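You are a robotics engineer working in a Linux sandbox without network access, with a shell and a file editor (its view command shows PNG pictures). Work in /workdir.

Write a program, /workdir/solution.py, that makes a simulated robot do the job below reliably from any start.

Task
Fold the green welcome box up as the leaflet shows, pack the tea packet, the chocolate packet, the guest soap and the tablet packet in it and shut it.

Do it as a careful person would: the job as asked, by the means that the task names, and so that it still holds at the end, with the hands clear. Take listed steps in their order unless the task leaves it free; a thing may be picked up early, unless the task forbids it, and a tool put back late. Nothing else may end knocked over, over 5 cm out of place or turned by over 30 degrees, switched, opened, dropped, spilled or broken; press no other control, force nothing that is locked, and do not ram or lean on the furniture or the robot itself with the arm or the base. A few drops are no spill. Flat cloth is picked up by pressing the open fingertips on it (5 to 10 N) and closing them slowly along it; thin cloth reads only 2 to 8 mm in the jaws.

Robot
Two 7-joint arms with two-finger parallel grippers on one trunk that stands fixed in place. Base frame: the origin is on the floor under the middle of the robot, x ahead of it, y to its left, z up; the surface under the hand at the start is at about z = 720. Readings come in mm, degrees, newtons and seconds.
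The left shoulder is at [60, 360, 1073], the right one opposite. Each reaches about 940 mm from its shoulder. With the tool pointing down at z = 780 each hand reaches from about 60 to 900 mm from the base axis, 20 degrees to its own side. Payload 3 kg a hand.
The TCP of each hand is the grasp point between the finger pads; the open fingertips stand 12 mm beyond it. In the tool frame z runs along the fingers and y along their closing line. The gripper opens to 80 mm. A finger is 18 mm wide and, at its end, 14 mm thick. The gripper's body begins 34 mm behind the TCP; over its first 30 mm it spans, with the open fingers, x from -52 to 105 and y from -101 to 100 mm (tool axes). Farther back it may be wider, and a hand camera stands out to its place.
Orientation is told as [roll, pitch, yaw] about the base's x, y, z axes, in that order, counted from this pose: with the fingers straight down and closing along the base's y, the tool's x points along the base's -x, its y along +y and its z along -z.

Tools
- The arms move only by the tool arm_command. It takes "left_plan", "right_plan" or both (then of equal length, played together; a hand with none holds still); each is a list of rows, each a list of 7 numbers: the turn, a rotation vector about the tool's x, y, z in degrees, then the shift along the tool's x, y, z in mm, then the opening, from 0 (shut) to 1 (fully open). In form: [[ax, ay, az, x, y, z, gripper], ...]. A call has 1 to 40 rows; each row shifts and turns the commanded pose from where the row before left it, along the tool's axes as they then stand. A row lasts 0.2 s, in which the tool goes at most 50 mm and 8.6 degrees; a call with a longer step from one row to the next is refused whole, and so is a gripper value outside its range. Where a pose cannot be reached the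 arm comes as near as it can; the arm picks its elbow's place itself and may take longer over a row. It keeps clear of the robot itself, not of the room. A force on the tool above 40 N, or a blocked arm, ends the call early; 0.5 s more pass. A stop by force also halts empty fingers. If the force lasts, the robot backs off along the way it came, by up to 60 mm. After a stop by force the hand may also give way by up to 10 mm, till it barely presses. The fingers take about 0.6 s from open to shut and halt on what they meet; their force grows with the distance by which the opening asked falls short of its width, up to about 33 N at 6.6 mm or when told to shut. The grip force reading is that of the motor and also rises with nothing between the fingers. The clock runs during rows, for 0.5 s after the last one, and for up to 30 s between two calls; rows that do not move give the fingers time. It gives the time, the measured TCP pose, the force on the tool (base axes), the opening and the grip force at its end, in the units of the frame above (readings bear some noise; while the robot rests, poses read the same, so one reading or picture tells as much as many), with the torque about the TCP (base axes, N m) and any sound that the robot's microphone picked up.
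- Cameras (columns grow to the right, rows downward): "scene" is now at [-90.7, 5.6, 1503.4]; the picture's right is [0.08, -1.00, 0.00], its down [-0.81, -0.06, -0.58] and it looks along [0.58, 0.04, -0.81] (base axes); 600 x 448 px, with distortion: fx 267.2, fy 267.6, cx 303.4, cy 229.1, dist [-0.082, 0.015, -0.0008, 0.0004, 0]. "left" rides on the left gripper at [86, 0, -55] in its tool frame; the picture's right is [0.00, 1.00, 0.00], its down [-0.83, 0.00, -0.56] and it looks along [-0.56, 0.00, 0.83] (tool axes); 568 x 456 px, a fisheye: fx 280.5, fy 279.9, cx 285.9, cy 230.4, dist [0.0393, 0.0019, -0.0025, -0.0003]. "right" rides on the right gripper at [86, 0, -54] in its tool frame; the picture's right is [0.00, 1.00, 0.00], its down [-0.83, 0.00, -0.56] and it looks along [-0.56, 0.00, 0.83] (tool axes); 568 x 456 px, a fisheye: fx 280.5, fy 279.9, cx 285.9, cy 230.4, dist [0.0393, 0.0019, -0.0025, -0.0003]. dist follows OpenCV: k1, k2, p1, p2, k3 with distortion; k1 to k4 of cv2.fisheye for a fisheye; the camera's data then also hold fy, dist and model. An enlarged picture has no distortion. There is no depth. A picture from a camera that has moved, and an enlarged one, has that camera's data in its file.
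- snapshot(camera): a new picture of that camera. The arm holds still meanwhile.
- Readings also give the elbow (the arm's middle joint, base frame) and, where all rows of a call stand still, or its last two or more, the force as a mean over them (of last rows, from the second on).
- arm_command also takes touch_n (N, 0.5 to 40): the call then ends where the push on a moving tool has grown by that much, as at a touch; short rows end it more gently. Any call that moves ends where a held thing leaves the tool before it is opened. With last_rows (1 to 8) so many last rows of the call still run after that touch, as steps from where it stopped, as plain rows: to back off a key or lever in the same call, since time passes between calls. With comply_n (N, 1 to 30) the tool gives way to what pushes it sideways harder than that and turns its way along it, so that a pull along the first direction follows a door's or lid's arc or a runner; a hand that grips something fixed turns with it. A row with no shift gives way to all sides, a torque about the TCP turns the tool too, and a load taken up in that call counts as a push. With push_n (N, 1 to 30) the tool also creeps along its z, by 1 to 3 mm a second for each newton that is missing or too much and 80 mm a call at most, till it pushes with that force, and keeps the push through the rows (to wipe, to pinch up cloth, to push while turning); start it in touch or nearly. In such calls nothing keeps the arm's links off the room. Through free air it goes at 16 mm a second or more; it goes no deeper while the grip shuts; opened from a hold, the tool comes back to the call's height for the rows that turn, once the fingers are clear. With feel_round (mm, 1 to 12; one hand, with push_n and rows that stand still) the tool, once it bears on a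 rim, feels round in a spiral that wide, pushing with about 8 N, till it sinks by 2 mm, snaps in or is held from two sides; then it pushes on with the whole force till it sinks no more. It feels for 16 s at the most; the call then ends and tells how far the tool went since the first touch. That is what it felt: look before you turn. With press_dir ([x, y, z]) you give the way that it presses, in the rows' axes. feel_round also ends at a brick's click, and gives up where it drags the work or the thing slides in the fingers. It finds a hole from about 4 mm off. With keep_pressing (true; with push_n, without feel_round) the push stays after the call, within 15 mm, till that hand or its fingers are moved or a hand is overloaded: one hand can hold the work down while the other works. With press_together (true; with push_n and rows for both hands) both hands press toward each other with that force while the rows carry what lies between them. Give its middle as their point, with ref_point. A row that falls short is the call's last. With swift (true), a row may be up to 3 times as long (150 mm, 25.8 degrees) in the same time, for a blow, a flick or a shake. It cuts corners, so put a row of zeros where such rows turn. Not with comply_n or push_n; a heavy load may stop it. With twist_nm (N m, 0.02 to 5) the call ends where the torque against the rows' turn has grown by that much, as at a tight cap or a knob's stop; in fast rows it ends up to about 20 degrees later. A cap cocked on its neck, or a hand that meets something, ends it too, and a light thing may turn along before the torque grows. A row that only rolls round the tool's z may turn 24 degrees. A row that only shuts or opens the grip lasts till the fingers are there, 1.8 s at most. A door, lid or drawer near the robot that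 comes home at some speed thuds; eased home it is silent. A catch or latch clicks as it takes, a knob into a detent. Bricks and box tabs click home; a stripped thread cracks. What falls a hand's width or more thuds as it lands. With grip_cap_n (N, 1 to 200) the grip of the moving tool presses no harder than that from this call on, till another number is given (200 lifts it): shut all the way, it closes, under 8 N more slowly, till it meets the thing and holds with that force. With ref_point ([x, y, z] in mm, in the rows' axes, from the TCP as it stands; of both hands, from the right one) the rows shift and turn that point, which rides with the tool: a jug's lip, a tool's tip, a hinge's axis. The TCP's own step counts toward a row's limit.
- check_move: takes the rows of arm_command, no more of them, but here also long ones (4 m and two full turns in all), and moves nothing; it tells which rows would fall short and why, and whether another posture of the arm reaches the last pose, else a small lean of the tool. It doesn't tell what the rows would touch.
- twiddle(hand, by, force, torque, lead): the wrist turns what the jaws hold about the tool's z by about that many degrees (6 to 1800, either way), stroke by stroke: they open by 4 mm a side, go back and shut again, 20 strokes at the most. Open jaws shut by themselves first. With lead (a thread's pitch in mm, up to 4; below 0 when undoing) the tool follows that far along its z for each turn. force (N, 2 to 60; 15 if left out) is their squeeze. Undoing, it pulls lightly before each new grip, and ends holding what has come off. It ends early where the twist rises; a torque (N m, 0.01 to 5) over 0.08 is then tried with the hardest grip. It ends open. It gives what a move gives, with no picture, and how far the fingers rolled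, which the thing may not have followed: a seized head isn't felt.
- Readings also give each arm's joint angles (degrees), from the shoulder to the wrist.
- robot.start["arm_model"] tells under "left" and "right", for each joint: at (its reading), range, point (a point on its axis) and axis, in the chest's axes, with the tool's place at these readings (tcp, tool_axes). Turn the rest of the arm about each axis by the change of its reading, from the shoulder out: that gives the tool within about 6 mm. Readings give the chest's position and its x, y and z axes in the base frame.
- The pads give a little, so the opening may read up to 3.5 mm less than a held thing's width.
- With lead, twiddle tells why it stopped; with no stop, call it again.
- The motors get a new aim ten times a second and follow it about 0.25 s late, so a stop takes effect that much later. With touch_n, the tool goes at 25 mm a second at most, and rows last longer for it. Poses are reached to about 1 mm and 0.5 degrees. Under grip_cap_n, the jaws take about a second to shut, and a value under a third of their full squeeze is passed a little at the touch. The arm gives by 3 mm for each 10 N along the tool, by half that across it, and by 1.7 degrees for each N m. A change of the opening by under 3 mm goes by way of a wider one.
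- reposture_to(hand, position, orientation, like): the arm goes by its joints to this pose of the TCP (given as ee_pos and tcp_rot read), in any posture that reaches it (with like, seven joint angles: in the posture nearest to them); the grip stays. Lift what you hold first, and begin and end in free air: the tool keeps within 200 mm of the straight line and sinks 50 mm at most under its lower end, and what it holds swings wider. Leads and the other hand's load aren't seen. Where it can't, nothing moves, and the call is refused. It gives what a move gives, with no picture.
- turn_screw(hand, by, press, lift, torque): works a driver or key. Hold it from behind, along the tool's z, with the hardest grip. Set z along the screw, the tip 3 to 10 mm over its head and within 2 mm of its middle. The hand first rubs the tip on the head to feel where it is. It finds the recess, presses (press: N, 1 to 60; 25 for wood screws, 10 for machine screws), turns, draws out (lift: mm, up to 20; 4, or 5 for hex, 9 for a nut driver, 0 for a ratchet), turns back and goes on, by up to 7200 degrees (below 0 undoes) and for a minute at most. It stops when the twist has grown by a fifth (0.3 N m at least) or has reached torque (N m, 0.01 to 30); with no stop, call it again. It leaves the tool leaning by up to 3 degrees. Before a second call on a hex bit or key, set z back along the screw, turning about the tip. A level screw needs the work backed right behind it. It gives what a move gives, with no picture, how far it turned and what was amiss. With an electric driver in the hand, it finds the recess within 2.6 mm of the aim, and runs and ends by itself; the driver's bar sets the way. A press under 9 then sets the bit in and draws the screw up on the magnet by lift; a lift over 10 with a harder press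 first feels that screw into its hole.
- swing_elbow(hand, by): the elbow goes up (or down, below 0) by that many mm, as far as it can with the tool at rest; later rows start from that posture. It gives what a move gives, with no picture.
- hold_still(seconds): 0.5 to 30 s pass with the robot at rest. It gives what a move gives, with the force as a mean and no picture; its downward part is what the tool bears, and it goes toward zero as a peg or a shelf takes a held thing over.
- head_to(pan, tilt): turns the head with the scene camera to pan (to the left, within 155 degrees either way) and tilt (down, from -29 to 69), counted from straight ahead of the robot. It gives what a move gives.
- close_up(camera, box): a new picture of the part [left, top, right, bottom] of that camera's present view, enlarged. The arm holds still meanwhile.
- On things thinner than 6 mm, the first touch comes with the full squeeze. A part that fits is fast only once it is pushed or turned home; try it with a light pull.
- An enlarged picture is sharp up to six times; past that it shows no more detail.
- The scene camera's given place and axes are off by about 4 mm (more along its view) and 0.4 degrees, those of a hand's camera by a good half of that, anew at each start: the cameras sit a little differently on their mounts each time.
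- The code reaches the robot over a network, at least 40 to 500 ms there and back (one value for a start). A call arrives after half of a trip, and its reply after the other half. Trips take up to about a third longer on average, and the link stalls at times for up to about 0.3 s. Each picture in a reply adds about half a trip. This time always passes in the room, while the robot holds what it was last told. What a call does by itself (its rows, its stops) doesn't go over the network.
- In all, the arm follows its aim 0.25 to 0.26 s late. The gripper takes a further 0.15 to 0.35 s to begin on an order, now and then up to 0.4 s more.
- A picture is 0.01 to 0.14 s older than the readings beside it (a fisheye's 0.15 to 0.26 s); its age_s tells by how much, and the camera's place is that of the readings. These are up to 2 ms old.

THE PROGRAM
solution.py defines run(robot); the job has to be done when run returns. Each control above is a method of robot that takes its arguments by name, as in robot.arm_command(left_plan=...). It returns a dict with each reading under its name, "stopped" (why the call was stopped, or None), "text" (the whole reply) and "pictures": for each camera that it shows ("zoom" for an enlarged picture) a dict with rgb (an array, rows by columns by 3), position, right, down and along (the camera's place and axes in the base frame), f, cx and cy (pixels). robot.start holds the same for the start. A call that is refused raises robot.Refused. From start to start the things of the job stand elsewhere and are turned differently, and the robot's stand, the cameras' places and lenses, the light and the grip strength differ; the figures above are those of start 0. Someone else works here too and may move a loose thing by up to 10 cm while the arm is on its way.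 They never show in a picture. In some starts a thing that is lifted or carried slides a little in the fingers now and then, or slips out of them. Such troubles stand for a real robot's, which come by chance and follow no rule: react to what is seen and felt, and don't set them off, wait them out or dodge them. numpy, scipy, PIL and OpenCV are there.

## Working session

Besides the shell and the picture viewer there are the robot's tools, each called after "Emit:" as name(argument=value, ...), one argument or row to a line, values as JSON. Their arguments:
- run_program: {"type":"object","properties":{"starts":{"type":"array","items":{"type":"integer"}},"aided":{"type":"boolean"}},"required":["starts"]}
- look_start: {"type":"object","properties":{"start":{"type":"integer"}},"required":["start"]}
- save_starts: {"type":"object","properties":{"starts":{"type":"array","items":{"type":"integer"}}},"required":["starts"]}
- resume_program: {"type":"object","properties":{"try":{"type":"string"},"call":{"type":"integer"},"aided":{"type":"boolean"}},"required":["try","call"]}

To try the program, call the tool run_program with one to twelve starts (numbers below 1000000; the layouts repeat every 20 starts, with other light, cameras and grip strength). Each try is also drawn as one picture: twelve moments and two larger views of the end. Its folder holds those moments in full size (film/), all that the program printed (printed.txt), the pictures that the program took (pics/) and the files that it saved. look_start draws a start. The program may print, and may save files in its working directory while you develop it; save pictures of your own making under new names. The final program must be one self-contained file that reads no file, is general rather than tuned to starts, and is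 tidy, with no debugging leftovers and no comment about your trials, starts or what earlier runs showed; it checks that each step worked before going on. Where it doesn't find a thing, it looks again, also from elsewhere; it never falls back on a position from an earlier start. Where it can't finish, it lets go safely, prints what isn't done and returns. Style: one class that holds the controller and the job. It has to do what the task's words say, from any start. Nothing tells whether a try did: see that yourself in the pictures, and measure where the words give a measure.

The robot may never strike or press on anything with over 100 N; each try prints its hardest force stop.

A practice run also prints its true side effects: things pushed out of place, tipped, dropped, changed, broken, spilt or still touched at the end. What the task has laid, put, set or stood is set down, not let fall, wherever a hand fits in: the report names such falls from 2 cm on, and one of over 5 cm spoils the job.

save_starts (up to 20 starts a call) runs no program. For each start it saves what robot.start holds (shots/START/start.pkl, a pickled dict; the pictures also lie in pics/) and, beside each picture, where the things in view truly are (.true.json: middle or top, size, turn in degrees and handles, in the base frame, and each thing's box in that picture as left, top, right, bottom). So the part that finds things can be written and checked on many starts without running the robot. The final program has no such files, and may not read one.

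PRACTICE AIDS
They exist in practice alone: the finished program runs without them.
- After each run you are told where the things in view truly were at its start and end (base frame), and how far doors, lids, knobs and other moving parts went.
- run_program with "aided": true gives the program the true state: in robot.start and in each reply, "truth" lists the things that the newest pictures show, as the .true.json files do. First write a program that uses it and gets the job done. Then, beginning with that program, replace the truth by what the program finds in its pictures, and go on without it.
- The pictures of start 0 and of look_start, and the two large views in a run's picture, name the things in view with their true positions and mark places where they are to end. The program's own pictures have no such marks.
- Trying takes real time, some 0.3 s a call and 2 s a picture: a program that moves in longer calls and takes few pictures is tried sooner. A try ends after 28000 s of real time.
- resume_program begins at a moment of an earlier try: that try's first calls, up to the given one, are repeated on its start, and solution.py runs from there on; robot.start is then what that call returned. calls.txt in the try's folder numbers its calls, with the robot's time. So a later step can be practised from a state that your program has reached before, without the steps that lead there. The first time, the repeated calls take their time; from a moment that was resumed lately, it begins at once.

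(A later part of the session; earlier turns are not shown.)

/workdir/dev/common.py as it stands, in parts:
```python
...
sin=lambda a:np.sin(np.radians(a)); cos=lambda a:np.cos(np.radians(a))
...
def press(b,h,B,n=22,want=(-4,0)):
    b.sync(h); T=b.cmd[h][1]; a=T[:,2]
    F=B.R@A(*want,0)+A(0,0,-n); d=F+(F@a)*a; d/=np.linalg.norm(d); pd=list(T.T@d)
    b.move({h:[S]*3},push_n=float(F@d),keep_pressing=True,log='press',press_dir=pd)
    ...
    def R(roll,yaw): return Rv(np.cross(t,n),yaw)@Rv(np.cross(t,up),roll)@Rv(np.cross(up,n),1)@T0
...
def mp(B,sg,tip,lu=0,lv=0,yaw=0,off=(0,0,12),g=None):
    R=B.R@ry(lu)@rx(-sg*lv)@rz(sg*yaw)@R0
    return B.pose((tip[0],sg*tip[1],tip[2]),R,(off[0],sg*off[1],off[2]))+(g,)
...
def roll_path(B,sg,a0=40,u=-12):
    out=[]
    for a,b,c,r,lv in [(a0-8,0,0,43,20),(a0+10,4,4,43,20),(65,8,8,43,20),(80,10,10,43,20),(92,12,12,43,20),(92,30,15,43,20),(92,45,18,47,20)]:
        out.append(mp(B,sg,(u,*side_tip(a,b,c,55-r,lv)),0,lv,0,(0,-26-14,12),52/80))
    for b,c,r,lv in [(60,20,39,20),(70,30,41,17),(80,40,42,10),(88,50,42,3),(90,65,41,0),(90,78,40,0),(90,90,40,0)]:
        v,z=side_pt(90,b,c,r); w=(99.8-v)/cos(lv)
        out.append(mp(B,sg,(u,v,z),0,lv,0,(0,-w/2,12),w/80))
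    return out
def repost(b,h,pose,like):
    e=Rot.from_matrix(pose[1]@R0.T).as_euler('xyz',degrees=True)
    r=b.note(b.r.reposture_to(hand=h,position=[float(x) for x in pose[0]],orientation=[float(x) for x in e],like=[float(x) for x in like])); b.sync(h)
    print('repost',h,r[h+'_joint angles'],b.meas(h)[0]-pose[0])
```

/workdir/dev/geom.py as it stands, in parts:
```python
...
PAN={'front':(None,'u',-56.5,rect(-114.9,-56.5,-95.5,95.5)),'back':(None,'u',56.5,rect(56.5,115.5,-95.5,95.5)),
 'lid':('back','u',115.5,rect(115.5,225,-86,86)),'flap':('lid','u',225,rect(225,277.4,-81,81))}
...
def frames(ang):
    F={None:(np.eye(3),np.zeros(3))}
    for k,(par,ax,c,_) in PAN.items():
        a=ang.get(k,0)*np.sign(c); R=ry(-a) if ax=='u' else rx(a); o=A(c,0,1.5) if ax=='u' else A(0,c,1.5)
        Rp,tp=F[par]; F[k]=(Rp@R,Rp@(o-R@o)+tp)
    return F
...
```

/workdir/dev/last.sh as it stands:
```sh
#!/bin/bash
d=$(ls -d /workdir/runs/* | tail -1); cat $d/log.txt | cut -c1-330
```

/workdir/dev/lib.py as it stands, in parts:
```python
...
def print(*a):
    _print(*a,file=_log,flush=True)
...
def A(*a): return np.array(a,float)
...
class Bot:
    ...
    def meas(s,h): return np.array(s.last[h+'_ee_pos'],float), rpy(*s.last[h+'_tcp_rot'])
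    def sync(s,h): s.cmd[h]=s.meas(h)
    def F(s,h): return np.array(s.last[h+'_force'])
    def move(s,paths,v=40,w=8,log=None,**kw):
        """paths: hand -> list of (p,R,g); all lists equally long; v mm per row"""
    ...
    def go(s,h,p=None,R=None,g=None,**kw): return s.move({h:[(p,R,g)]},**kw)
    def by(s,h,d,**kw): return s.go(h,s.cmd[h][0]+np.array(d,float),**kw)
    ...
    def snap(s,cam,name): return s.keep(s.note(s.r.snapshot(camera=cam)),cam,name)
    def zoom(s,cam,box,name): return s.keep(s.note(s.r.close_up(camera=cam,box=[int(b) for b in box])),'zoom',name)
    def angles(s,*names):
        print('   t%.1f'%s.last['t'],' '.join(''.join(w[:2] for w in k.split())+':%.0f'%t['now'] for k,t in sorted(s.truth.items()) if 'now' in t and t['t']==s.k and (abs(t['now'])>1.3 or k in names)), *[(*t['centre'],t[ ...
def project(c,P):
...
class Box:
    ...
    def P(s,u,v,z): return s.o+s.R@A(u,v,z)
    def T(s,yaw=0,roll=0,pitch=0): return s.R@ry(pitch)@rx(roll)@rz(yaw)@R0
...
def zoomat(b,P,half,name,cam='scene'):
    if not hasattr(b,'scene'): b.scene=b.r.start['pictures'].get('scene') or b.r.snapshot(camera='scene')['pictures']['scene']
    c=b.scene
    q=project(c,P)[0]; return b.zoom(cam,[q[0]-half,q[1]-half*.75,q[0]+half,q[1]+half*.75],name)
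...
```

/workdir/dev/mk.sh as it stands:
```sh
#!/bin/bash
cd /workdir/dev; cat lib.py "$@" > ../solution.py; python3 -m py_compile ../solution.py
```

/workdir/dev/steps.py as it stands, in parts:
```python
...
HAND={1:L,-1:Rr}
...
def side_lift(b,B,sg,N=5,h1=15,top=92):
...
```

```bash
cd /workdir; python3 - <<'E'
import json,glob
for f in sorted(glob.glob('shots/0/pics/*.true.json')):
    d=json.load(open(f)); print(f)
    for t in (d if isinstance(d,list) else d.get('things',d)):
        print('  ',json.dumps(t)[:420])
E
ls runs/054_start0/film
```

```text
shots/0/pics/000_left.true.json
   {"name": "green welcome box", "centre": [365.0, 25.0, 721.0], "size": [196.0, 113.0, 3.0], "yaw": -89.0, "tilt": 0, "foot_top_z": [720.0, 723.0], "box": [62, -4, 226, 110]}
   {"name": "tea packet", "centre": [620.0, 201.0, 731.0], "size": [70.0, 50.0, 22.0], "yaw": 140.0, "tilt": 0, "foot_top_z": [720.0, 742.0], "box": [250, 186, 302, 239]}
   {"name": "green welcome box inside", "top": [369.0, 25.0, 723.0], "size": [152.0, 86.0], "yaw": -89.0}
   {"name": "chocolate packet", "centre": [545.0, 311.0, 728.0], "size": [80.0, 42.0, 17.0], "yaw": -176.0, "tilt": 0, "foot_top_z": [720.0, 737.0], "box": [334, 140, 369, 196]}
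   {"name": "guest soap", "centre": [633.0, -224.0, 729.0], "size": [62.0, 40.0, 19.0], "yaw": -53.0, "tilt": 0, "foot_top_z": [720.0, 739.0], "box": [49, 203, 78, 239]}
   {"name": "tablet packet", "centre": [533.0, -238.0, 729.0], "size": [78.0, 34.0, 18.0], "yaw": 161.0, "tilt": 0, "foot_top_z": [720.0, 738.0], "box": [25, 150, 55, 200]}
   {"name": "green welcome box right lid wing", "centre": [539.0, -80.0, 721.0], "handles": [[551.0, -100.0, 721.0]], "moves": "turns", "axis": [-1.0, -0.03, 0.0], "pivot": [536.0, -58.0, 721.0], "now": 0.0, "shut_open": [90.0, 0.0], "box": [91, 136, 129, 197]}
   {"name": "green welcome box right back ear", "centre": [453.0, -93.0, 721.0], "handles": [[449.0, -113.0, 721.0]], "moves": "turns", "axis": [-1.0, -0.03, 0.0], "pivot": [454.0, -68.0, 721.0], "now": 0.0, "shut_open": [90.0, 0.0], "box": [67, 102, 109, 143]}
   {"name": "welcome box leaflet", "centre": [800.0, -64.0, 853.0], "size": [420.0, 193.0, 265.0], "yaw": -91.0, "tilt": 0, "foot_top_z": [720.0, 985.0], "box": [13, 245, 257, 433]}
   {"name": "green welcome box right inner wall", "centre": [370.0, -169.0, 721.0], "handles": [[371.0, -190.0, 721.0]], "moves": "turns", "axis": [-1.0, -0.03, 0.0], "pivot": [369.0, -140.0, 721.0], "now": 0.0, "shut_open": [90.0, 0.0], "box": [11, 33, 82, 124]}
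   {"name": "green welcome box left back ear", "centre": [447.0, 147.0, 721.0], "handles": [[442.0, 166.0, 721.0]], "moves": "turns", "axis": [1.0, 0.03, 0.0], "pivot": [449.0, 122.0, 721.0], "now": 0.0, "shut_open": [90.0, 0.0], "box": [211, 81, 256, 123]}
   {"name": "green welcome box right wall top", "centre": [369.0, -136.0, 721.0], "moves": "turns", "axis": [-1.0, -0.03, 0.0], "pivot": [369.0, -133.0, 721.0], "now": 0.0, "shut_open": [90.0, 0.0], "box": [32, 32, 85, 118]}
   {"name": "green welcome box left lid wing", "centre": [533.0, 138.0, 721.0], "handles": [[545.0, 158.0, 721.0]], "moves": "turns", "axis": [1.0, 0.03, 0.0], "pivot": [532.0, 116.0, 721.0], "now": 0.0, "shut_open": [90.0, 0.0], "box": [210, 124, 254, 189]}
   {"name": "green welcome box left inner wall", "centre": [360.0, 218.0, 721.0], "handles": [[360.0, 239.0, 721.0]], "moves": "turns", "axis": [1.0, 0.03, 0.0], "pivot": [361.0, 189.0, 721.0], "now": 0.0, "shut_open": [90.0, 0.0], "box": [259, -5, 314, 76]}
   {"name": "green welcome box left wall top", "centre": [361.0, 185.0, 721.0], "moves": "turns", "axis": [1.0, 0.03, 0.0], "pivot": [361.0, 182.0, 721.0], "now": 0.0, "shut_open": [90.0, 0.0], "box": [252, -5, 268, 76]}
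   {"name": "green welcome box right outer wall", "centre": [368.0, -103.0, 721.0], "moves": "turns", "axis": [-1.0, -0.03, 0.0], "pivot": [368.0, -74.0, 721.0], "now": -0.0, "shut_open": [90.0, 0.0], "box": [33, 19, 115, 120]}
shots/0/pics/000_right.true.json
   {"name": "green welcome box", "centre": [365.0, 25.0, 721.0], "size": [196.0, 113.0, 3.0], "yaw": -89.0, "tilt": 0, "foot_top_z": [720.0, 723.0], "box": [392, -82, 597, 84]}
   {"name": "tea packet", "centre": [620.0, 201.0, 731.0], "size": [70.0, 50.0, 22.0], "yaw": 140.0, "tilt": 0, "foot_top_z": [720.0, 742.0], "box": [523, 160, 569, 217]}
   {"name": "green welcome box inside", "top": [369.0, 25.0, 723.0], "size": [152.0, 86.0], "yaw": -89.0}
   {"name": "chocolate packet", "centre": [545.0, 311.0, 728.0], "size": [80.0, 42.0, 17.0], "yaw": -176.0, "tilt": 0, "foot_top_z": [720.0, 737.0], "box": [571, 124, 615, 186]}
   {"name": "guest soap", "centre": [633.0, -224.0, 729.0], "size": [62.0, 40.0, 19.0], "yaw": -53.0, "tilt": 0, "foot_top_z": [720.0, 739.0], "box": [261, 156, 321, 211]}
   {"name": "tablet packet", "centre": [533.0, -238.0, 729.0], "size": [78.0, 34.0, 18.0], "yaw": 161.0, "tilt": 0, "foot_top_z": [720.0, 738.0], "box": [252, 65, 307, 141]}
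   {"name": "green welcome box right lid wing", "centre": [539.0, -80.0, 721.0], "handles": [[551.0, -100.0, 721.0]], "moves": "turns", "axis": [-1.0, -0.03, 0.0], "pivot": [536.0, -58.0, 721.0], "now": 0.0, "shut_open": [90.0, 0.0], "box": [380, 65, 444, 154]}
   {"name": "green welcome box right back ear", "centre": [453.0, -93.0, 721.0], "handles": [[449.0, -113.0, 721.0]], "moves": "turns", "axis": [-1.0, -0.03, 0.0], "pivot": [454.0, -68.0, 721.0], "now": 0.0, "shut_open": [90.0, 0.0], "box": [379, 14, 442, 72]}
   {"name": "welcome box leaflet", "centre": [800.0, -64.0, 853.0], "size": [420.0, 193.0, 265.0], "yaw": -91.0, "tilt": 0, "foot_top_z": [720.0, 985.0], "box": [241, 225, 550, 412]}
   {"name": "green welcome box right inner wall", "centre": [370.0, -169.0, 721.0], "handles": [[371.0, -190.0, 721.0]], "moves": "turns", "axis": [-1.0, -0.03, 0.0], "pivot": [369.0, -140.0, 721.0], "now": 0.0, "shut_open": [90.0, 0.0], "box": [309, -85, 399, 14]}
   {"name": "green welcome box left back ear", "centre": [447.0, 147.0, 721.0], "handles": [[442.0, 166.0, 721.0]], "moves": "turns", "axis": [1.0, 0.03, 0.0], "pivot": [449.0, 122.0, 721.0], "now": 0.0, "shut_open": [90.0, 0.0], "box": [527, 48, 578, 109]}
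   {"name": "green welcome box right wall top", "centre": [369.0, -136.0, 721.0], "moves": "turns", "axis": [-1.0, -0.03, 0.0], "pivot": [369.0, -133.0, 721.0], "now": 0.0, "shut_open": [90.0, 0.0], "box": [351, -82, 406, 15]}
   {"name": "green welcome box left lid wing", "centre": [533.0, 138.0, 721.0], "handles": [[545.0, 158.0, 721.0]], "moves": "turns", "axis": [1.0, 0.03, 0.0], "pivot": [532.0, 116.0, 721.0], "now": 0.0, "shut_open": [90.0, 0.0], "box": [507, 87, 555, 167]}
   {"name": "green welcome box left inner wall", "centre": [360.0, 218.0, 721.0], "handles": [[360.0, 239.0, 721.0]], "moves": "turns", "axis": [1.0, 0.03, 0.0], "pivot": [361.0, 189.0, 721.0], "now": 0.0, "shut_open": [90.0, 0.0], "box": [556, 17, 596, 78]}
   {"name": "green welcome box left wall top", "centre": [361.0, 185.0, 721.0], "moves": "turns", "axis": [1.0, 0.03, 0.0], "pivot": [361.0, 182.0, 721.0], "now": 0.0, "shut_open": [90.0, 0.0], "box": [551, 10, 596, 78]}
   {"name": "green welcome box right outer wall", "centre": [368.0, -103.0, 721.0], "moves": "turns", "axis": [-1.0, -0.03, 0.0], "pivot": [368.0, -74.0, 721.0], "now": -0.0, "shut_open": [90.0, 0.0], "box": [354, -86, 470, 33]}
shots/0/pics/000_scene.true.json
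   {"name": "green welcome box", "centre": [365.0, 25.0, 721.0], "size": [196.0, 113.0, 3.0], "yaw": -89.0, "tilt": 0, "foot_top_z": [720.0, 723.0], "box": [277, 238, 337, 270]}
   {"name": "tea packet", "centre": [620.0, 201.0, 731.0], "size": [70.0, 50.0, 22.0], "yaw": 140.0, "tilt": 0, "foot_top_z": [720.0, 742.0], "box": [256, 184, 278, 203]}
   {"name": "green welcome box inside", "top": [369.0, 25.0, 723.0], "size": [152.0, 86.0], "yaw": -89.0}
   {"name": "chocolate packet", "centre": [545.0, 311.0, 728.0], "size": [80.0, 42.0, 17.0], "yaw": -176.0, "tilt": 0, "foot_top_z": [720.0, 737.0], "box": [229, 198, 243, 216]}
   {"name": "guest soap", "centre": [633.0, -224.0, 729.0], "size": [62.0, 40.0, 19.0], "yaw": -53.0, "tilt": 0, "foot_top_z": [720.0, 739.0], "box": [366, 190, 385, 205]}
   {"name": "tablet packet", "centre": [533.0, -238.0, 729.0], "size": [78.0, 34.0, 18.0], "yaw": 161.0, "tilt": 0, "foot_top_z": [720.0, 738.0], "box": [374, 208, 388, 228]}
   {"name": "green welcome box right lid wing", "centre": [539.0, -80.0, 721.0], "handles": [[551.0, -100.0, 721.0]], "moves": "turns", "axis": [-1.0, -0.03, 0.0], "pivot": [536.0, -58.0, 721.0], "now": 0.0, "shut_open": [90.0, 0.0], "box": [333, 205, 346, 226]}
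   {"name": "green welcome box right back ear", "centre": [453.0, -93.0, 721.0], "handles": [[449.0, -113.0, 721.0]], "moves": "turns", "axis": [-1.0, -0.03, 0.0], "pivot": [454.0, -68.0, 721.0], "now": 0.0, "shut_open": [90.0, 0.0], "box": [335, 227, 350, 240]}
   {"name": "welcome box leaflet", "centre": [800.0, -64.0, 853.0], "size": [420.0, 193.0, 265.0], "yaw": -91.0, "tilt": 0, "foot_top_z": [720.0, 985.0], "box": [283, 101, 392, 187]}
   {"name": "green welcome box right inner wall", "centre": [370.0, -169.0, 721.0], "handles": [[371.0, -190.0, 721.0]], "moves": "turns", "axis": [-1.0, -0.03, 0.0], "pivot": [369.0, -140.0, 721.0], "now": 0.0, "shut_open": [90.0, 0.0], "box": [355, 242, 375, 270]}
   {"name": "green welcome box left back ear", "centre": [447.0, 147.0, 721.0], "handles": [[442.0, 166.0, 721.0]], "moves": "turns", "axis": [1.0, 0.03, 0.0], "pivot": [449.0, 122.0, 721.0], "now": 0.0, "shut_open": [90.0, 0.0], "box": [267, 225, 282, 237]}
   {"name": "green welcome box right wall top", "centre": [369.0, -136.0, 721.0], "moves": "turns", "axis": [-1.0, -0.03, 0.0], "pivot": [369.0, -133.0, 721.0], "now": 0.0, "shut_open": [90.0, 0.0], "box": [353, 242, 357, 270]}
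   {"name": "green welcome box left lid wing", "centre": [533.0, 138.0, 721.0], "handles": [[545.0, 158.0, 721.0]], "moves": "turns", "axis": [1.0, 0.03, 0.0], "pivot": [532.0, 116.0, 721.0], "now": 0.0, "shut_open": [90.0, 0.0], "box": [273, 203, 287, 225]}
   {"name": "green welcome box left inner wall", "centre": [360.0, 218.0, 721.0], "handles": [[360.0, 239.0, 721.0]], "moves": "turns", "axis": [1.0, 0.03, 0.0], "pivot": [361.0, 189.0, 721.0], "now": 0.0, "shut_open": [90.0, 0.0], "box": [240, 238, 261, 266]}
   {"name": "green welcome box left wall top", "centre": [361.0, 185.0, 721.0], "moves": "turns", "axis": [1.0, 0.03, 0.0], "pivot": [361.0, 182.0, 721.0], "now": 0.0, "shut_open": [90.0, 0.0], "box": [258, 238, 263, 266]}
   {"name": "green welcome box right outer wall", "centre": [368.0, -103.0, 721.0], "moves": "turns", "axis": [-1.0, -0.03, 0.0], "pivot": [368.0, -74.0, 721.0], "now": -0.0, "shut_open": [90.0, 0.0], "box": [336, 240, 356, 271]}
00_326s.png
01_326s.png
02_345s.png
03_345s.png
04_345s.png
05_345s.png
06_364s.png
07_364s.png
08_364s.png
09_364s.png
10_367s.png
11_367s.png
```

```bash
cd /workdir/dev; cat > e38.py <<'E'
def run(robot):
    b=Bot(robot); B=Box(465,-6,0); sg=1; P=L; H=Rr
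    b.g[P]=10/80
    c=b.snap('left','l')
    q=project(c,B.P(-50,95,60))[0]; b.zoom('left',[q[0]-90,q[1]-70,q[0]+90,q[1]+70],'lz')
    zoomat(b,B.P(0,60,40),50,'sc'); b.snap('right','r')
    b.move({P:[(None,None,0)]*4},push_n=10,log='push'); b.angles()
    b.move({P:[S]*6},push_n=28,log='push'); b.angles()
    c=b.snap('left','l2'); b.zoom('left',[q[0]-90,q[1]-70,q[0]+90,q[1]+70],'lz2')
    for t in b.truth.values():
        if 'left' in t['name'] or 'wall' in t['name']: print(t)
E
./mk.sh common.py steps.py e38.py
```

```text
(no output)
```

Emit:
resume_program(
  try="053_start0",
  call=172,
  aided=true,
)

```text
start 0: the program ran to its end; ended at 360 s after 9 calls; force stops 1, the hardest at 40 N; side effects: wb box front is still touched; wb box left side is still touched; wb box left inner is still touched; picture: runs/055_start0/film.png
truly, at the start (base frame, mm): green welcome box middle [365.0, 25.0, 721.0], turned -89.0 degrees; tea packet middle [620.0, 201.0, 731.0], turned 140.0 degrees; green welcome box inside top [369.0, 25.0, 723.0], turned -89.0 degrees; chocolate packet middle [545.0, 311.0, 728.0], turned -176.0 degrees; guest soap middle [633.0, -224.0, 729.0], turned -53.0 degrees; tablet packet middle [533.0, -238.0, 729.0], turned 161.0 degrees; green welcome box right lid wing middle [539.0, -80.0, 721.0], turned to 0.0 degrees (shut 90.0, open 0.0); green welcome box right back ear middle [453.0, -93.0, 721.0], turned to 0.0 degrees (shut 90.0, open 0.0); welcome box leaflet middle [800.0, -64.0, 853.0], turned -91.0 degrees; green welcome box right inner wall middle [370.0, -169.0, 721.0], turned to 0.0 degrees (shut 90.0, open 0.0); green welcome box left back ear middle [447.0, 147.0, 721.0], turned to 0.0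 degrees (shut 90.0, open 0.0); green welcome box right wall top middle [369.0, -136.0, 721.0], turned to 0.0 degrees (shut 90.0, open 0.0); green welcome box left lid wing middle [533.0, 138.0, 721.0], turned to 0.0 degrees (shut 90.0, open 0.0); green welcome box left inner wall middle [360.0, 218.0, 721.0], turned to 0.0 degrees (shut 90.0, open 0.0); green welcome box left wall top middle [361.0, 185.0, 721.0], turned to 0.0 degrees (shut 90.0, open 0.0); green welcome box right outer wall middle [368.0, -103.0, 721.0], turned to -0.0 degrees (shut 90.0, open 0.0)
truly, at the end (base frame, mm): green welcome box middle [465.0, -7.0, 722.0], turned -90.0 degrees; tea packet middle [620.0, 201.0, 731.0], turned 140.0 degrees; chocolate packet middle [545.0, 311.0, 728.0], turned -176.0 degrees; tablet packet middle [557.0, -250.0, 729.0], turned 154.0 degrees; green welcome box left outer wall middle [465.0, 91.0, 751.0], turned to 90.2 degrees (shut 90.0, open 0.0); green welcome box left inner wall middle [465.0, 85.0, 754.0], turned to 113.4 degrees (shut 90.0, open 0.0); green welcome box left front ear middle [434.0, 88.0, 749.0], turned to 89.7 degrees (shut 90.0, open 0.0); green welcome box left wall top middle [465.0, 88.0, 782.0], turned to 66.5 degrees (shut 90.0, open 0.0); green welcome box right front ear middle [433.0, -108.0, 749.0], turned to 75.7 degrees (shut 90.0, open 0.0); green welcome box left back ear middle [500.0, 88.0, 753.0], turned to 89.7 degrees (shut 90.0, open 0.0); green welcome box front wall middle [409.0, -7.0, 751.0], turned to 91.4 degrees (shut 90.0, open 0.0); green welcome box right outer wall middle [465.0, -135.0, 722.0], turned to 0.4 degrees (shut 90.0, open 0.0); green welcome box right back ear middle [502.0, -110.0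, 753.0], turned to 70.8 degrees (shut 90.0, open 0.0); green welcome box right wall top middle [465.0, -168.0, 722.0], turned to -0.3 degrees (shut 90.0, open 0.0); green welcome box back wall middle [525.0, -7.0, 751.0], turned to 82.3 degrees (shut 90.0, open 0.0); green welcome box right inner wall middle [465.0, -200.0, 723.0], turned to 0.3 degrees (shut 90.0, open 0.0)
truly, parts that move: green welcome box right lid wing turns from 90 (shut) to 0 (open) degrees: 0 at the start, 0 to 0 on the way, 0 at the end; green welcome box right back ear turns from 90 (shut) to 0 (open) degrees: 0 at the start, 0 to 70.8 on the way, 70.8 at the end; green welcome box right inner wall turns from 90 (shut) to 0 (open) degrees: 0 at the start, 0 to 0.3 on the way, 0.3 at the end; green welcome box left back ear turns from 90 (shut) to 0 (open) degrees: 0 at the start, 0 to 89.9 on the way, 89.7 at the end; green welcome box right wall top turns from 90 (shut) to 0 (open) degrees: 0 at the start, -0.3 to 0 on the way, -0.3 at the end; green welcome box left lid wing turns from 90 (shut) to 0 (open) degrees: 0 at the start, 0 to 0 on the way, 0 at the end; green welcome box left inner wall turns from 90 (shut) to 0 (open) degrees: 0 at the start, 0 to 113.5 on the way, 113.4 at the end; green welcome box left wall top turns from 90 (shut) to 0 (open) degrees: 0 at the start, 0 to 68.9 on the way, 66.5 at the end
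```

```bash
cd /workdir/dev; ./last.sh; cat > cat.py <<'E'
import sys,glob
from PIL import Image
d=sorted(glob.glob('/workdir/runs/*'))[-1] if len(sys.argv)<2 or not sys.argv[1].isdigit() else glob.glob('/workdir/runs/%s_*'%sys.argv[1])[0]
pats=[a for a in sys.argv[1:] if not a.isdigit()] or ['']
fs=[f for f in sorted(glob.glob(d+'/[0-9][0-9]_*.png')) if any(p in f.split('/')[-1] for p in pats)]
ims=[Image.open(f) for f in fs]; n=len(ims); c=min(n,3 if n!=4 else 2); w,h=(600,456) if n<=6 else (450,342)
if n>9: c=4
o=Image.new('RGB',(c*w,-(-n//c)*h))
for i,m in enumerate(ims): m.thumbnail((w,h)); o.paste(m,(i%c*w,i//c*h))
o.save('/workdir/all.png'); print([f.split('/')[-1] for f in fs])
E
python3 cat.py
```

```text
t358.0 push l [451.7  88.  751.3] err[0. 0. 0.] 0.0d F[-0.8  3.4  8.2] g8.9 
   t358.0 bawa:82 frwa:92 lebaea:90 lefrea:90 leinwa:114 leouwa:90 lewato:66 ribaea:71 rifrea:76 (465.0, -7.0, 722.0, -90.0, 0)
t359.9 push l [451.8  87.9 751.3] err[0. 0. 0.] 0.0d F[-5.2  7.6 28.2] g8.9 
   t359.9 bawa:82 frwa:91 lebaea:90 lefrea:90 leinwa:113 leouwa:90 lewato:66 ribaea:71 rifrea:76 (465.0, -7.0, 722.0, -90.0, 0)
{'name': 'green welcome box left inner wall', 'centre': [465.0, 85.0, 754.0], 'handles': [[465.0, 85.0, 733.0]], 'moves': 'turns', 'axis': [1.0, 0.0, 0.0], 'pivot': [465.0, 85.0, 783.0], 'now': 113.4, 'shut_open': [90.0, 0.0], 't': 9}
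{'name': 'green welcome box left outer wall', 'centre': [465.0, 91.0, 751.0], 'moves': 'turns', 'axis': [1.0, 0.0, 0.0], 'pivot': [465.0, 91.0, 721.0], 'now': 90.2, 'shut_open': [90.0, 0.0], 't': 9}
{'name': 'green welcome box left front ear', 'centre': [434.0, 88.0, 749.0], 'handles': [[453.0, 88.0, 745.0]], 'moves': 'turns', 'axis': [-0.03, 0.0, -1.0], 'pivot': [409.0, 88.0, 752.0], 'now': 89.7, 'shut_open': [90.0, 0.0], 't': 9}
{'name': 'green welcome box left wall top', 'centre': [465.0, 88.0, 782.0], 'moves': 'turns', 'axis': [1.0, 0.0, 0.0], 'pivot': [465.0, 91.0, 780.0], 'now': 66.5, 'shut_open': [90.0, 0.0], 't': 9}
{'name': 'green welcome box left back ear', 'centre': [500.0, 88.0, 753.0], 'handles': [[480.0, 88.0, 751.0]], 'moves': 'turns', 'axis': [0.13, 0.0, 0.99], 'pivot': [525.0, 88.0, 751.0], 'now': 89.7, 'shut_open': [90.0, 0.0], 't': 9}
{'name': 'green welcome box front wall', 'centre': [409.0, -7.0, 751.0], 'moves': 'turns', 'axis': [0.0, 1.0, 0.0], 'pivot': [408.0, -7.0, 722.0], 'now': 91.4, 'shut_open': [90.0, 0.0], 't': 9}
{'name': 'green welcome box right outer wall', 'centre': [465.0, -135.0, 722.0], 'moves': 'turns', 'axis': [-1.0, 0.0, 0.0], 'pivot': [465.0, -105.0, 722.0], 'now': 0.4, 'shut_open': [90.0, 0.0], 't': 9}
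{'name': 'green welcome box right wall top', 'centre': [465.0, -168.0, 722.0], 'moves': 'turns', 'axis': [-1.0, 0.0, 0.0], 'pivot': [465.0, -164.0, 722.0], 'now': -0.3, 'shut_open': [90.0, 0.0], 't': 9}
{'name': 'green welcome box back wall', 'centre': [525.0, -7.0, 751.0], 'moves': 'turns', 'axis': [0.0, -1.0, 0.0], 'pivot': [521.0, -7.0, 722.0], 'now': 82.3, 'shut_open': [90.0, 0.0], 't': 9}
{'name': 'green welcome box right inner wall', 'centre': [465.0, -200.0, 723.0], 'handles': [[465.0, -221.0, 723.0]], 'moves': 'turns', 'axis': [-1.0, 0.0, 0.0], 'pivot': [465.0, -171.0, 722.0], 'now': 0.3, 'shut_open': [90.0, 0.0], 't': 9}
['01_l.png', '02_lz.png', '03_sc.png', '04_r.png', '05_l2.png', '06_lz2.png']
```

View /workdir/all.png

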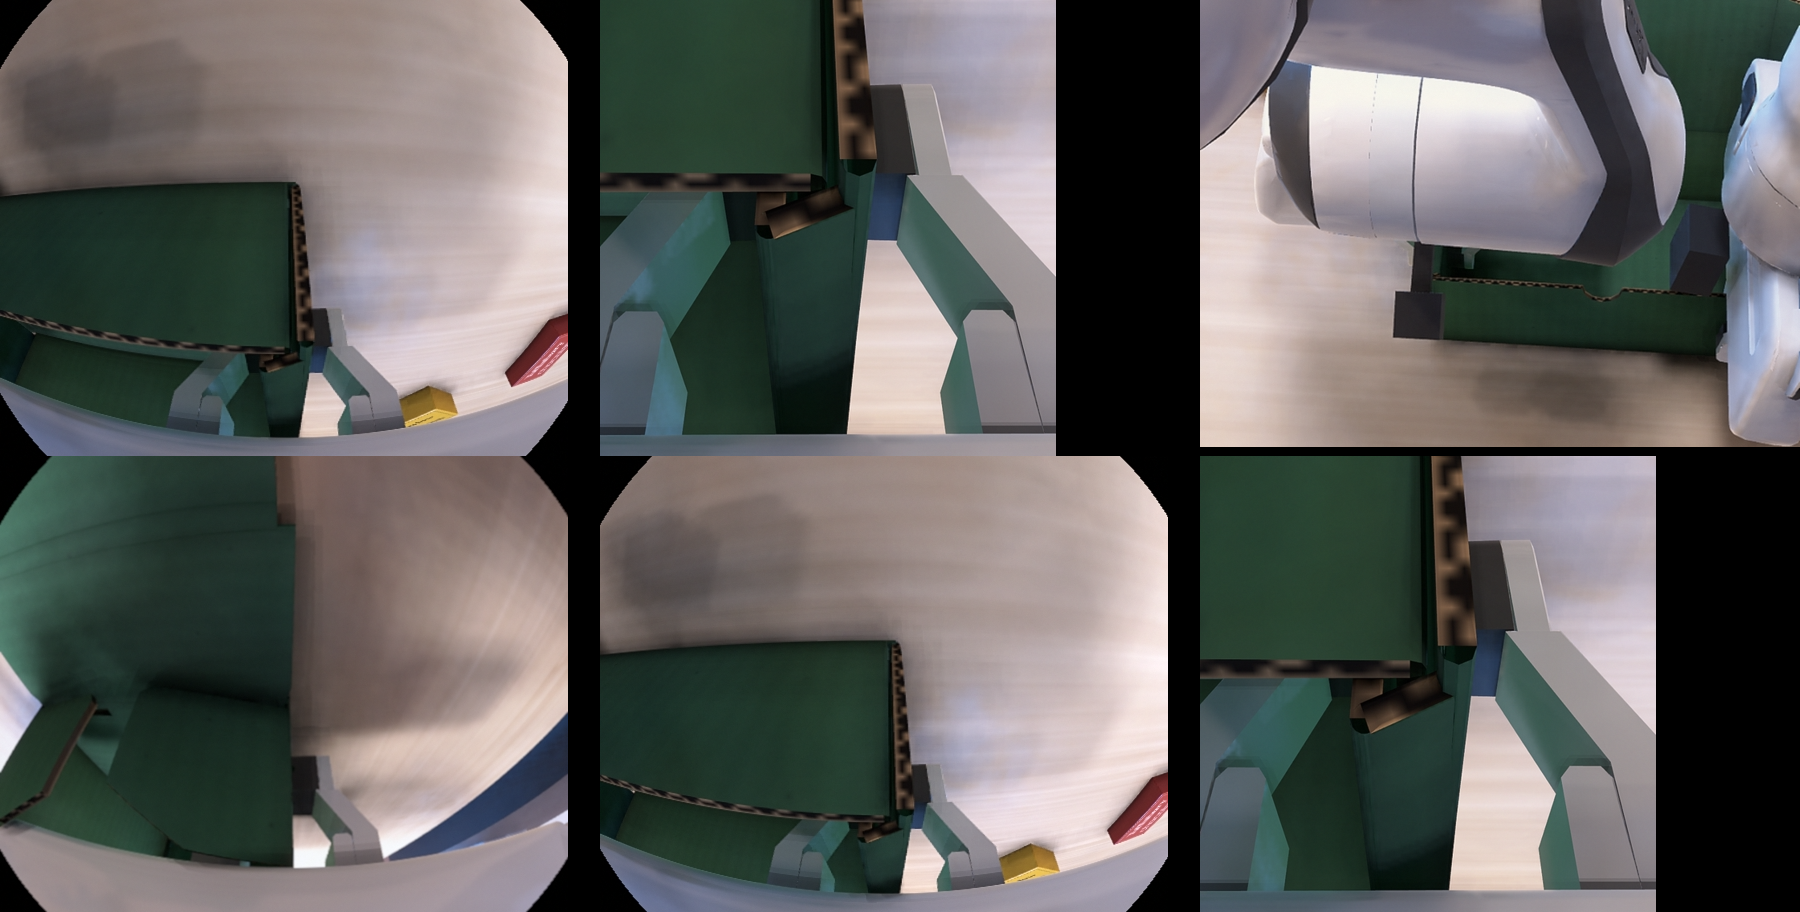

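```bash
cd /workdir/dev; cat > ov.py <<'E'
from lib import *
import geom,sys
def overlay(c,B,ang,keys,scale=2):
    im=cv2.resize(c['rgb'],None,fx=scale,fy=scale,interpolation=cv2.INTER_CUBIC); F=geom.frames(ang)
    im=(255*(im/255.)**.6).astype(np.uint8)
    cols=[(255,0,0),(255,255,0),(0,255,255),(255,0,255),(255,255,255),(0,0,255)]
    for k,col in zip(keys,cols):
        P=np.array(geom.PAN[k][3],float)
        for z in (0,3):
            Q=np.concatenate([np.linspace(a,b,30) for a,b in zip(P,np.roll(P,-1,0))]); Q=np.c_[Q,np.full(len(Q),z)]@F[k][0].T+F[k][1]
            W=Q@B.R.T+B.o; ok=(W-c['position'])@c['along']>5
            q=(project(c,W[ok])+.5)*scale-.5
            cv2.polylines(im,[np.clip(q,-5000,5000).astype(np.int32)],False,col,1)
    return im
if __name__=='__main__':
    c=pickle.load(open('/workdir/runs/055_start0/06_lz2.pkl','rb')); print(c['rgb'].shape,c['position'])
    Image.fromarray(overlay(c,Box(465,-6.7,0),dict(front=91.4,back=82.3,feL=89.7,beL=89.7,oL=90.2,tL=66.5,iL=113.4),['front','oL','tL','iL','feL'])).save('/workdir/all.png')
E
python3 ov.py; cat log.txt
```

```text
(568, 568, 3) [366.   88.1 806.2]cat: log.txt: No such file or directory
```

View /workdir/all.png

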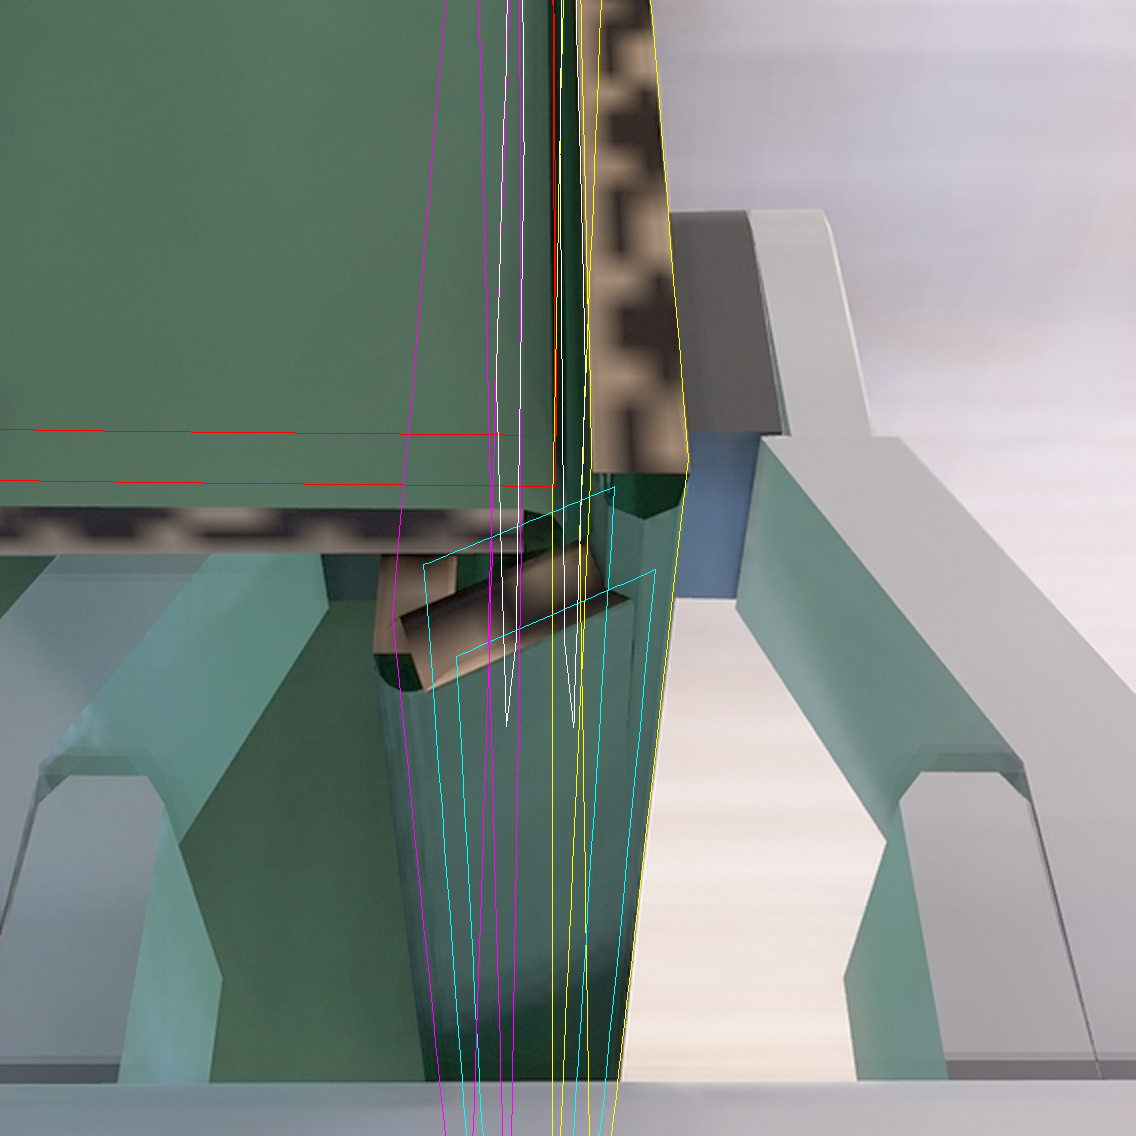

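```bash
cd /workdir/dev; cat >> steps.py <<'E'
def wall_pose(B,sg,a,r,g,v=78): return mp(B,sg,(-56.5-r*cos(a),v,1.5+r*sin(a)),a-90,12,-90,g=g)
def wall_pinch(b,B,sg,a=70):
    h=HAND[sg]; b.go(h,g=.45); repost(b,h,wall_pose(B,sg,a,95,.45),[-15,22,47,147,-70,12,5])
    b.move({h:[wall_pose(B,sg,a,24,.45),S]},v=15); b.sync(h); b.move({h:[wall_pose(B,sg,a,24,.45),S]},v=15)
    b.go(h,g=.12); b.move({h:[wall_pose(B,sg,a,10,.12)]},v=1,touch_n=2,log='palm'); b.angles()
    b.go(h,g=0,log='pinch'); b.angles(); p,R=b.meas(h); q=B.R.T@(p+R@A(0,0,12)-B.o); r=np.hypot(q[0]+56.5,q[2]-1.5); print('r',r,q); return r
def release(b,h,g=.45):
    b.move({h:[S]*3},push_n=3,press_dir=list(b.cmd[h][1].T@A(0,0,-1))); b.go(h,g=g); b.sync(h); b.go(h,b.cmd[h][0]-80*b.cmd[h][1][:,2],v=15); b.angles()
def roll(b,B,sg):
    P=HAND[sg]; W=roll_path(B,sg,45,-10)
    b.go(P,g=W[0][2]); repost(b,P,(W[0][0]+A(0,15*sg,30),W[0][1]),[39,22,-20,144,76,27,-52])
    b.move({P:W[:1]},v=15); b.sync(P)
    for i,j in ((1,5),(5,8),(8,10),(10,12),(12,14)):
        r=b.move({P:[w for w in W[i:j]]+[S]*2},v=8,log=f'W{j}'); b.angles()
        if r['stopped']: return
    b.move({P:[S]*8},push_n=15,log='palm'); b.angles()
    b.go(P,g=0,log='shut'); b.angles()
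    b.go(P,g=.5); b.angles(); b.by(P,[0,0,70]); b.angles()
E
cat > e39.py <<'E'
def run(robot):
    b=Bot(robot); B=Box(465,-1.7,0); sg=-1; P=Rr; H=L
    release(b,Rr); b.by(Rr,[0,-120,60]); b.by(L,[0,0,80])
    r=wall_pinch(b,B,1); side_lift(b,B,-1); b.by(P,[0,-20,80])
    down=lambda:list(b.cmd[H][1].T@A(0,0,-1))
    b.move({H:[S]*3},push_n=3,press_dir=down())
    b.move({H:[wall_pose(B,1,84,r,0),S]},v=3,w=4,log='swing'); b.angles()
    b.go(P,g=0); repost(b,P,mp(B,sg,(60,200,260)),[20,15,10,130,0,40,20])
    b.move({P:[mp(B,sg,(160,50,260)),mp(B,sg,(160,50,190))]}); b.move({P:[mp(B,sg,(54,50,195)),S]},v=15); b.angles()
    b.move({H:[wall_pose(B,1,92,r,0),S,S]},v=3,w=3,log='swing'); b.angles(); print(b.last['left_wrist_torque'])
    press(b,H,B,16,(0,0)); b.angles(); print(b.last['left_wrist_torque'])
    b.move({P:[mp(B,sg,(100,50,195))]},v=8); b.angles(); b.move({P:[mp(B,sg,(110,50,260)),mp(B,sg,(0,200,260))]}); b.angles()
    roll(b,B,sg)
    zoomat(b,B.P(0,0,30),60,'end')
E
./mk.sh common.py steps.py e39.py
```

```text
(no output)
```

Emit:
resume_program(
  try="049_start0",
  call=144,
  aided=true,
)

```text
start 0: the program ran to its end; ended at 398 s after 53 calls; force stops 0; side effects: wb box front is still touched; wb box left inner is still touched; wb box left front ear is still touched; picture: runs/056_start0/film.png
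truly, at the start (base frame, mm): green welcome box middle [365.0, 25.0, 721.0], turned -89.0 degrees; tea packet middle [620.0, 201.0, 731.0], turned 140.0 degrees; green welcome box inside top [369.0, 25.0, 723.0], turned -89.0 degrees; chocolate packet middle [545.0, 311.0, 728.0], turned -176.0 degrees; guest soap middle [633.0, -224.0, 729.0], turned -53.0 degrees; tablet packet middle [533.0, -238.0, 729.0], turned 161.0 degrees; green welcome box right lid wing middle [539.0, -80.0, 721.0], turned to 0.0 degrees (shut 90.0, open 0.0); green welcome box right back ear middle [453.0, -93.0, 721.0], turned to 0.0 degrees (shut 90.0, open 0.0); welcome box leaflet middle [800.0, -64.0, 853.0], turned -91.0 degrees; green welcome box right inner wall middle [370.0, -169.0, 721.0], turned to 0.0 degrees (shut 90.0, open 0.0); green welcome box left back ear middle [447.0, 147.0, 721.0], turned to 0.0 degrees (shut 90.0, open 0.0); green welcome box right wall top middle [369.0, -136.0, 721.0], turned to 0.0 degrees (shut 90.0, open 0.0); green welcome box left lid wing middle [533.0, 138.0, 721.0], turned to 0.0 degrees (shut 90.0, open 0.0); green welcome box left inner wall middle [360.0, 218.0, 721.0], turned to 0.0 degrees (shut 90.0, open 0.0); green welcome box left wall top middle [361.0, 185.0, 721.0], turned to 0.0 degrees (shut 90.0, open 0.0); green welcome box right outer wall middle [368.0, -103.0, 721.0], turned to -0.0 degrees (shut 90.0, open 0.0)
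truly, at the end (base frame, mm): green welcome box middle [467.0, -5.0, 722.0], turned -92.0 degrees; tea packet middle [620.0, 201.0, 731.0], turned 140.0 degrees; green welcome box inside top [471.0, -5.0, 723.0], turned -92.0 degrees; chocolate packet middle [545.0, 311.0, 728.0], turned -176.0 degrees; guest soap middle [633.0, -224.0, 729.0], turned -53.0 degrees; tablet packet middle [549.0, -246.0, 729.0], turned 156.0 degrees; green welcome box left front ear middle [436.0, 98.0, 751.0], turned to 75.4 degrees (shut 90.0, open 0.0); green welcome box right inner wall middle [463.0, -115.0, 788.0], turned to 70.5 degrees (shut 90.0, open 0.0); green welcome box right wall top middle [462.0, -140.0, 772.0], turned to 31.9 degrees (shut 90.0, open 0.0); green welcome box left outer wall middle [472.0, 119.0, 736.0], turned to 28.9 degrees (shut 90.0, open 0.0); green welcome box right front ear middle [429.0, -101.0, 753.0], turned to 82.9 degrees (shut 90.0, open 0.0); green welcome box front wall middle [408.0, -3.0, 751.0], turned to 85.3 degrees (shut 90.0, open 0.0); green welcome box right outer wall middle [462.0, -122.0, 746.0], turned to 51.2 degrees (shut 90.0, open 0.0); green welcome box right back ear middle [502.0, -107.0, 755.0], turned to 77.3 degrees (shut 90.0, open 0.0); green welcome box right lid wing middle [542.0, -116.0, 835.0], turned to 0.1 degrees (shut 90.0, open 0.0); green welcome box left wall top middle [473.0, 148.0, 752.0], turned to 13.1 degrees (shut 90.0, open 0.0)
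truly, parts that move: green welcome box right lid wing turns from 90 (shut) to 0 (open) degrees: 0 at the start, 0 to 0.1 on the way, 0.1 at the end; green welcome box right back ear turns from 90 (shut) to 0 (open) degrees: 0 at the start, 0 to 101.2 on the way, 77.3 at the end; green welcome box right inner wall turns from 90 (shut) to 0 (open) degrees: 0 at the start, 0 to 120.9 on the way, 70.5 at the end; green welcome box left back ear turns from 90 (shut) to 0 (open) degrees: 0 at the start, 0 to 83.8 on the way, 74.5 at the end; green welcome box right wall top turns from 90 (shut) to 0 (open) degrees: 0 at the start, -0.4 to 63.7 on the way, 31.9 at the end; green welcome box left lid wing turns from 90 (shut) to 0 (open) degrees: 0 at the start, 0 to 0 on the way, 0 at the end; green welcome box left inner wall turns from 90 (shut) to 0 (open) degrees: 0 at the start, 0 to 5.4 on the way, 5.3 at the end; green welcome box left wall top turns from 90 (shut) to 0 (open) degrees: 0 at the start, 0 to 14 on the way, 13.1 at the end
```

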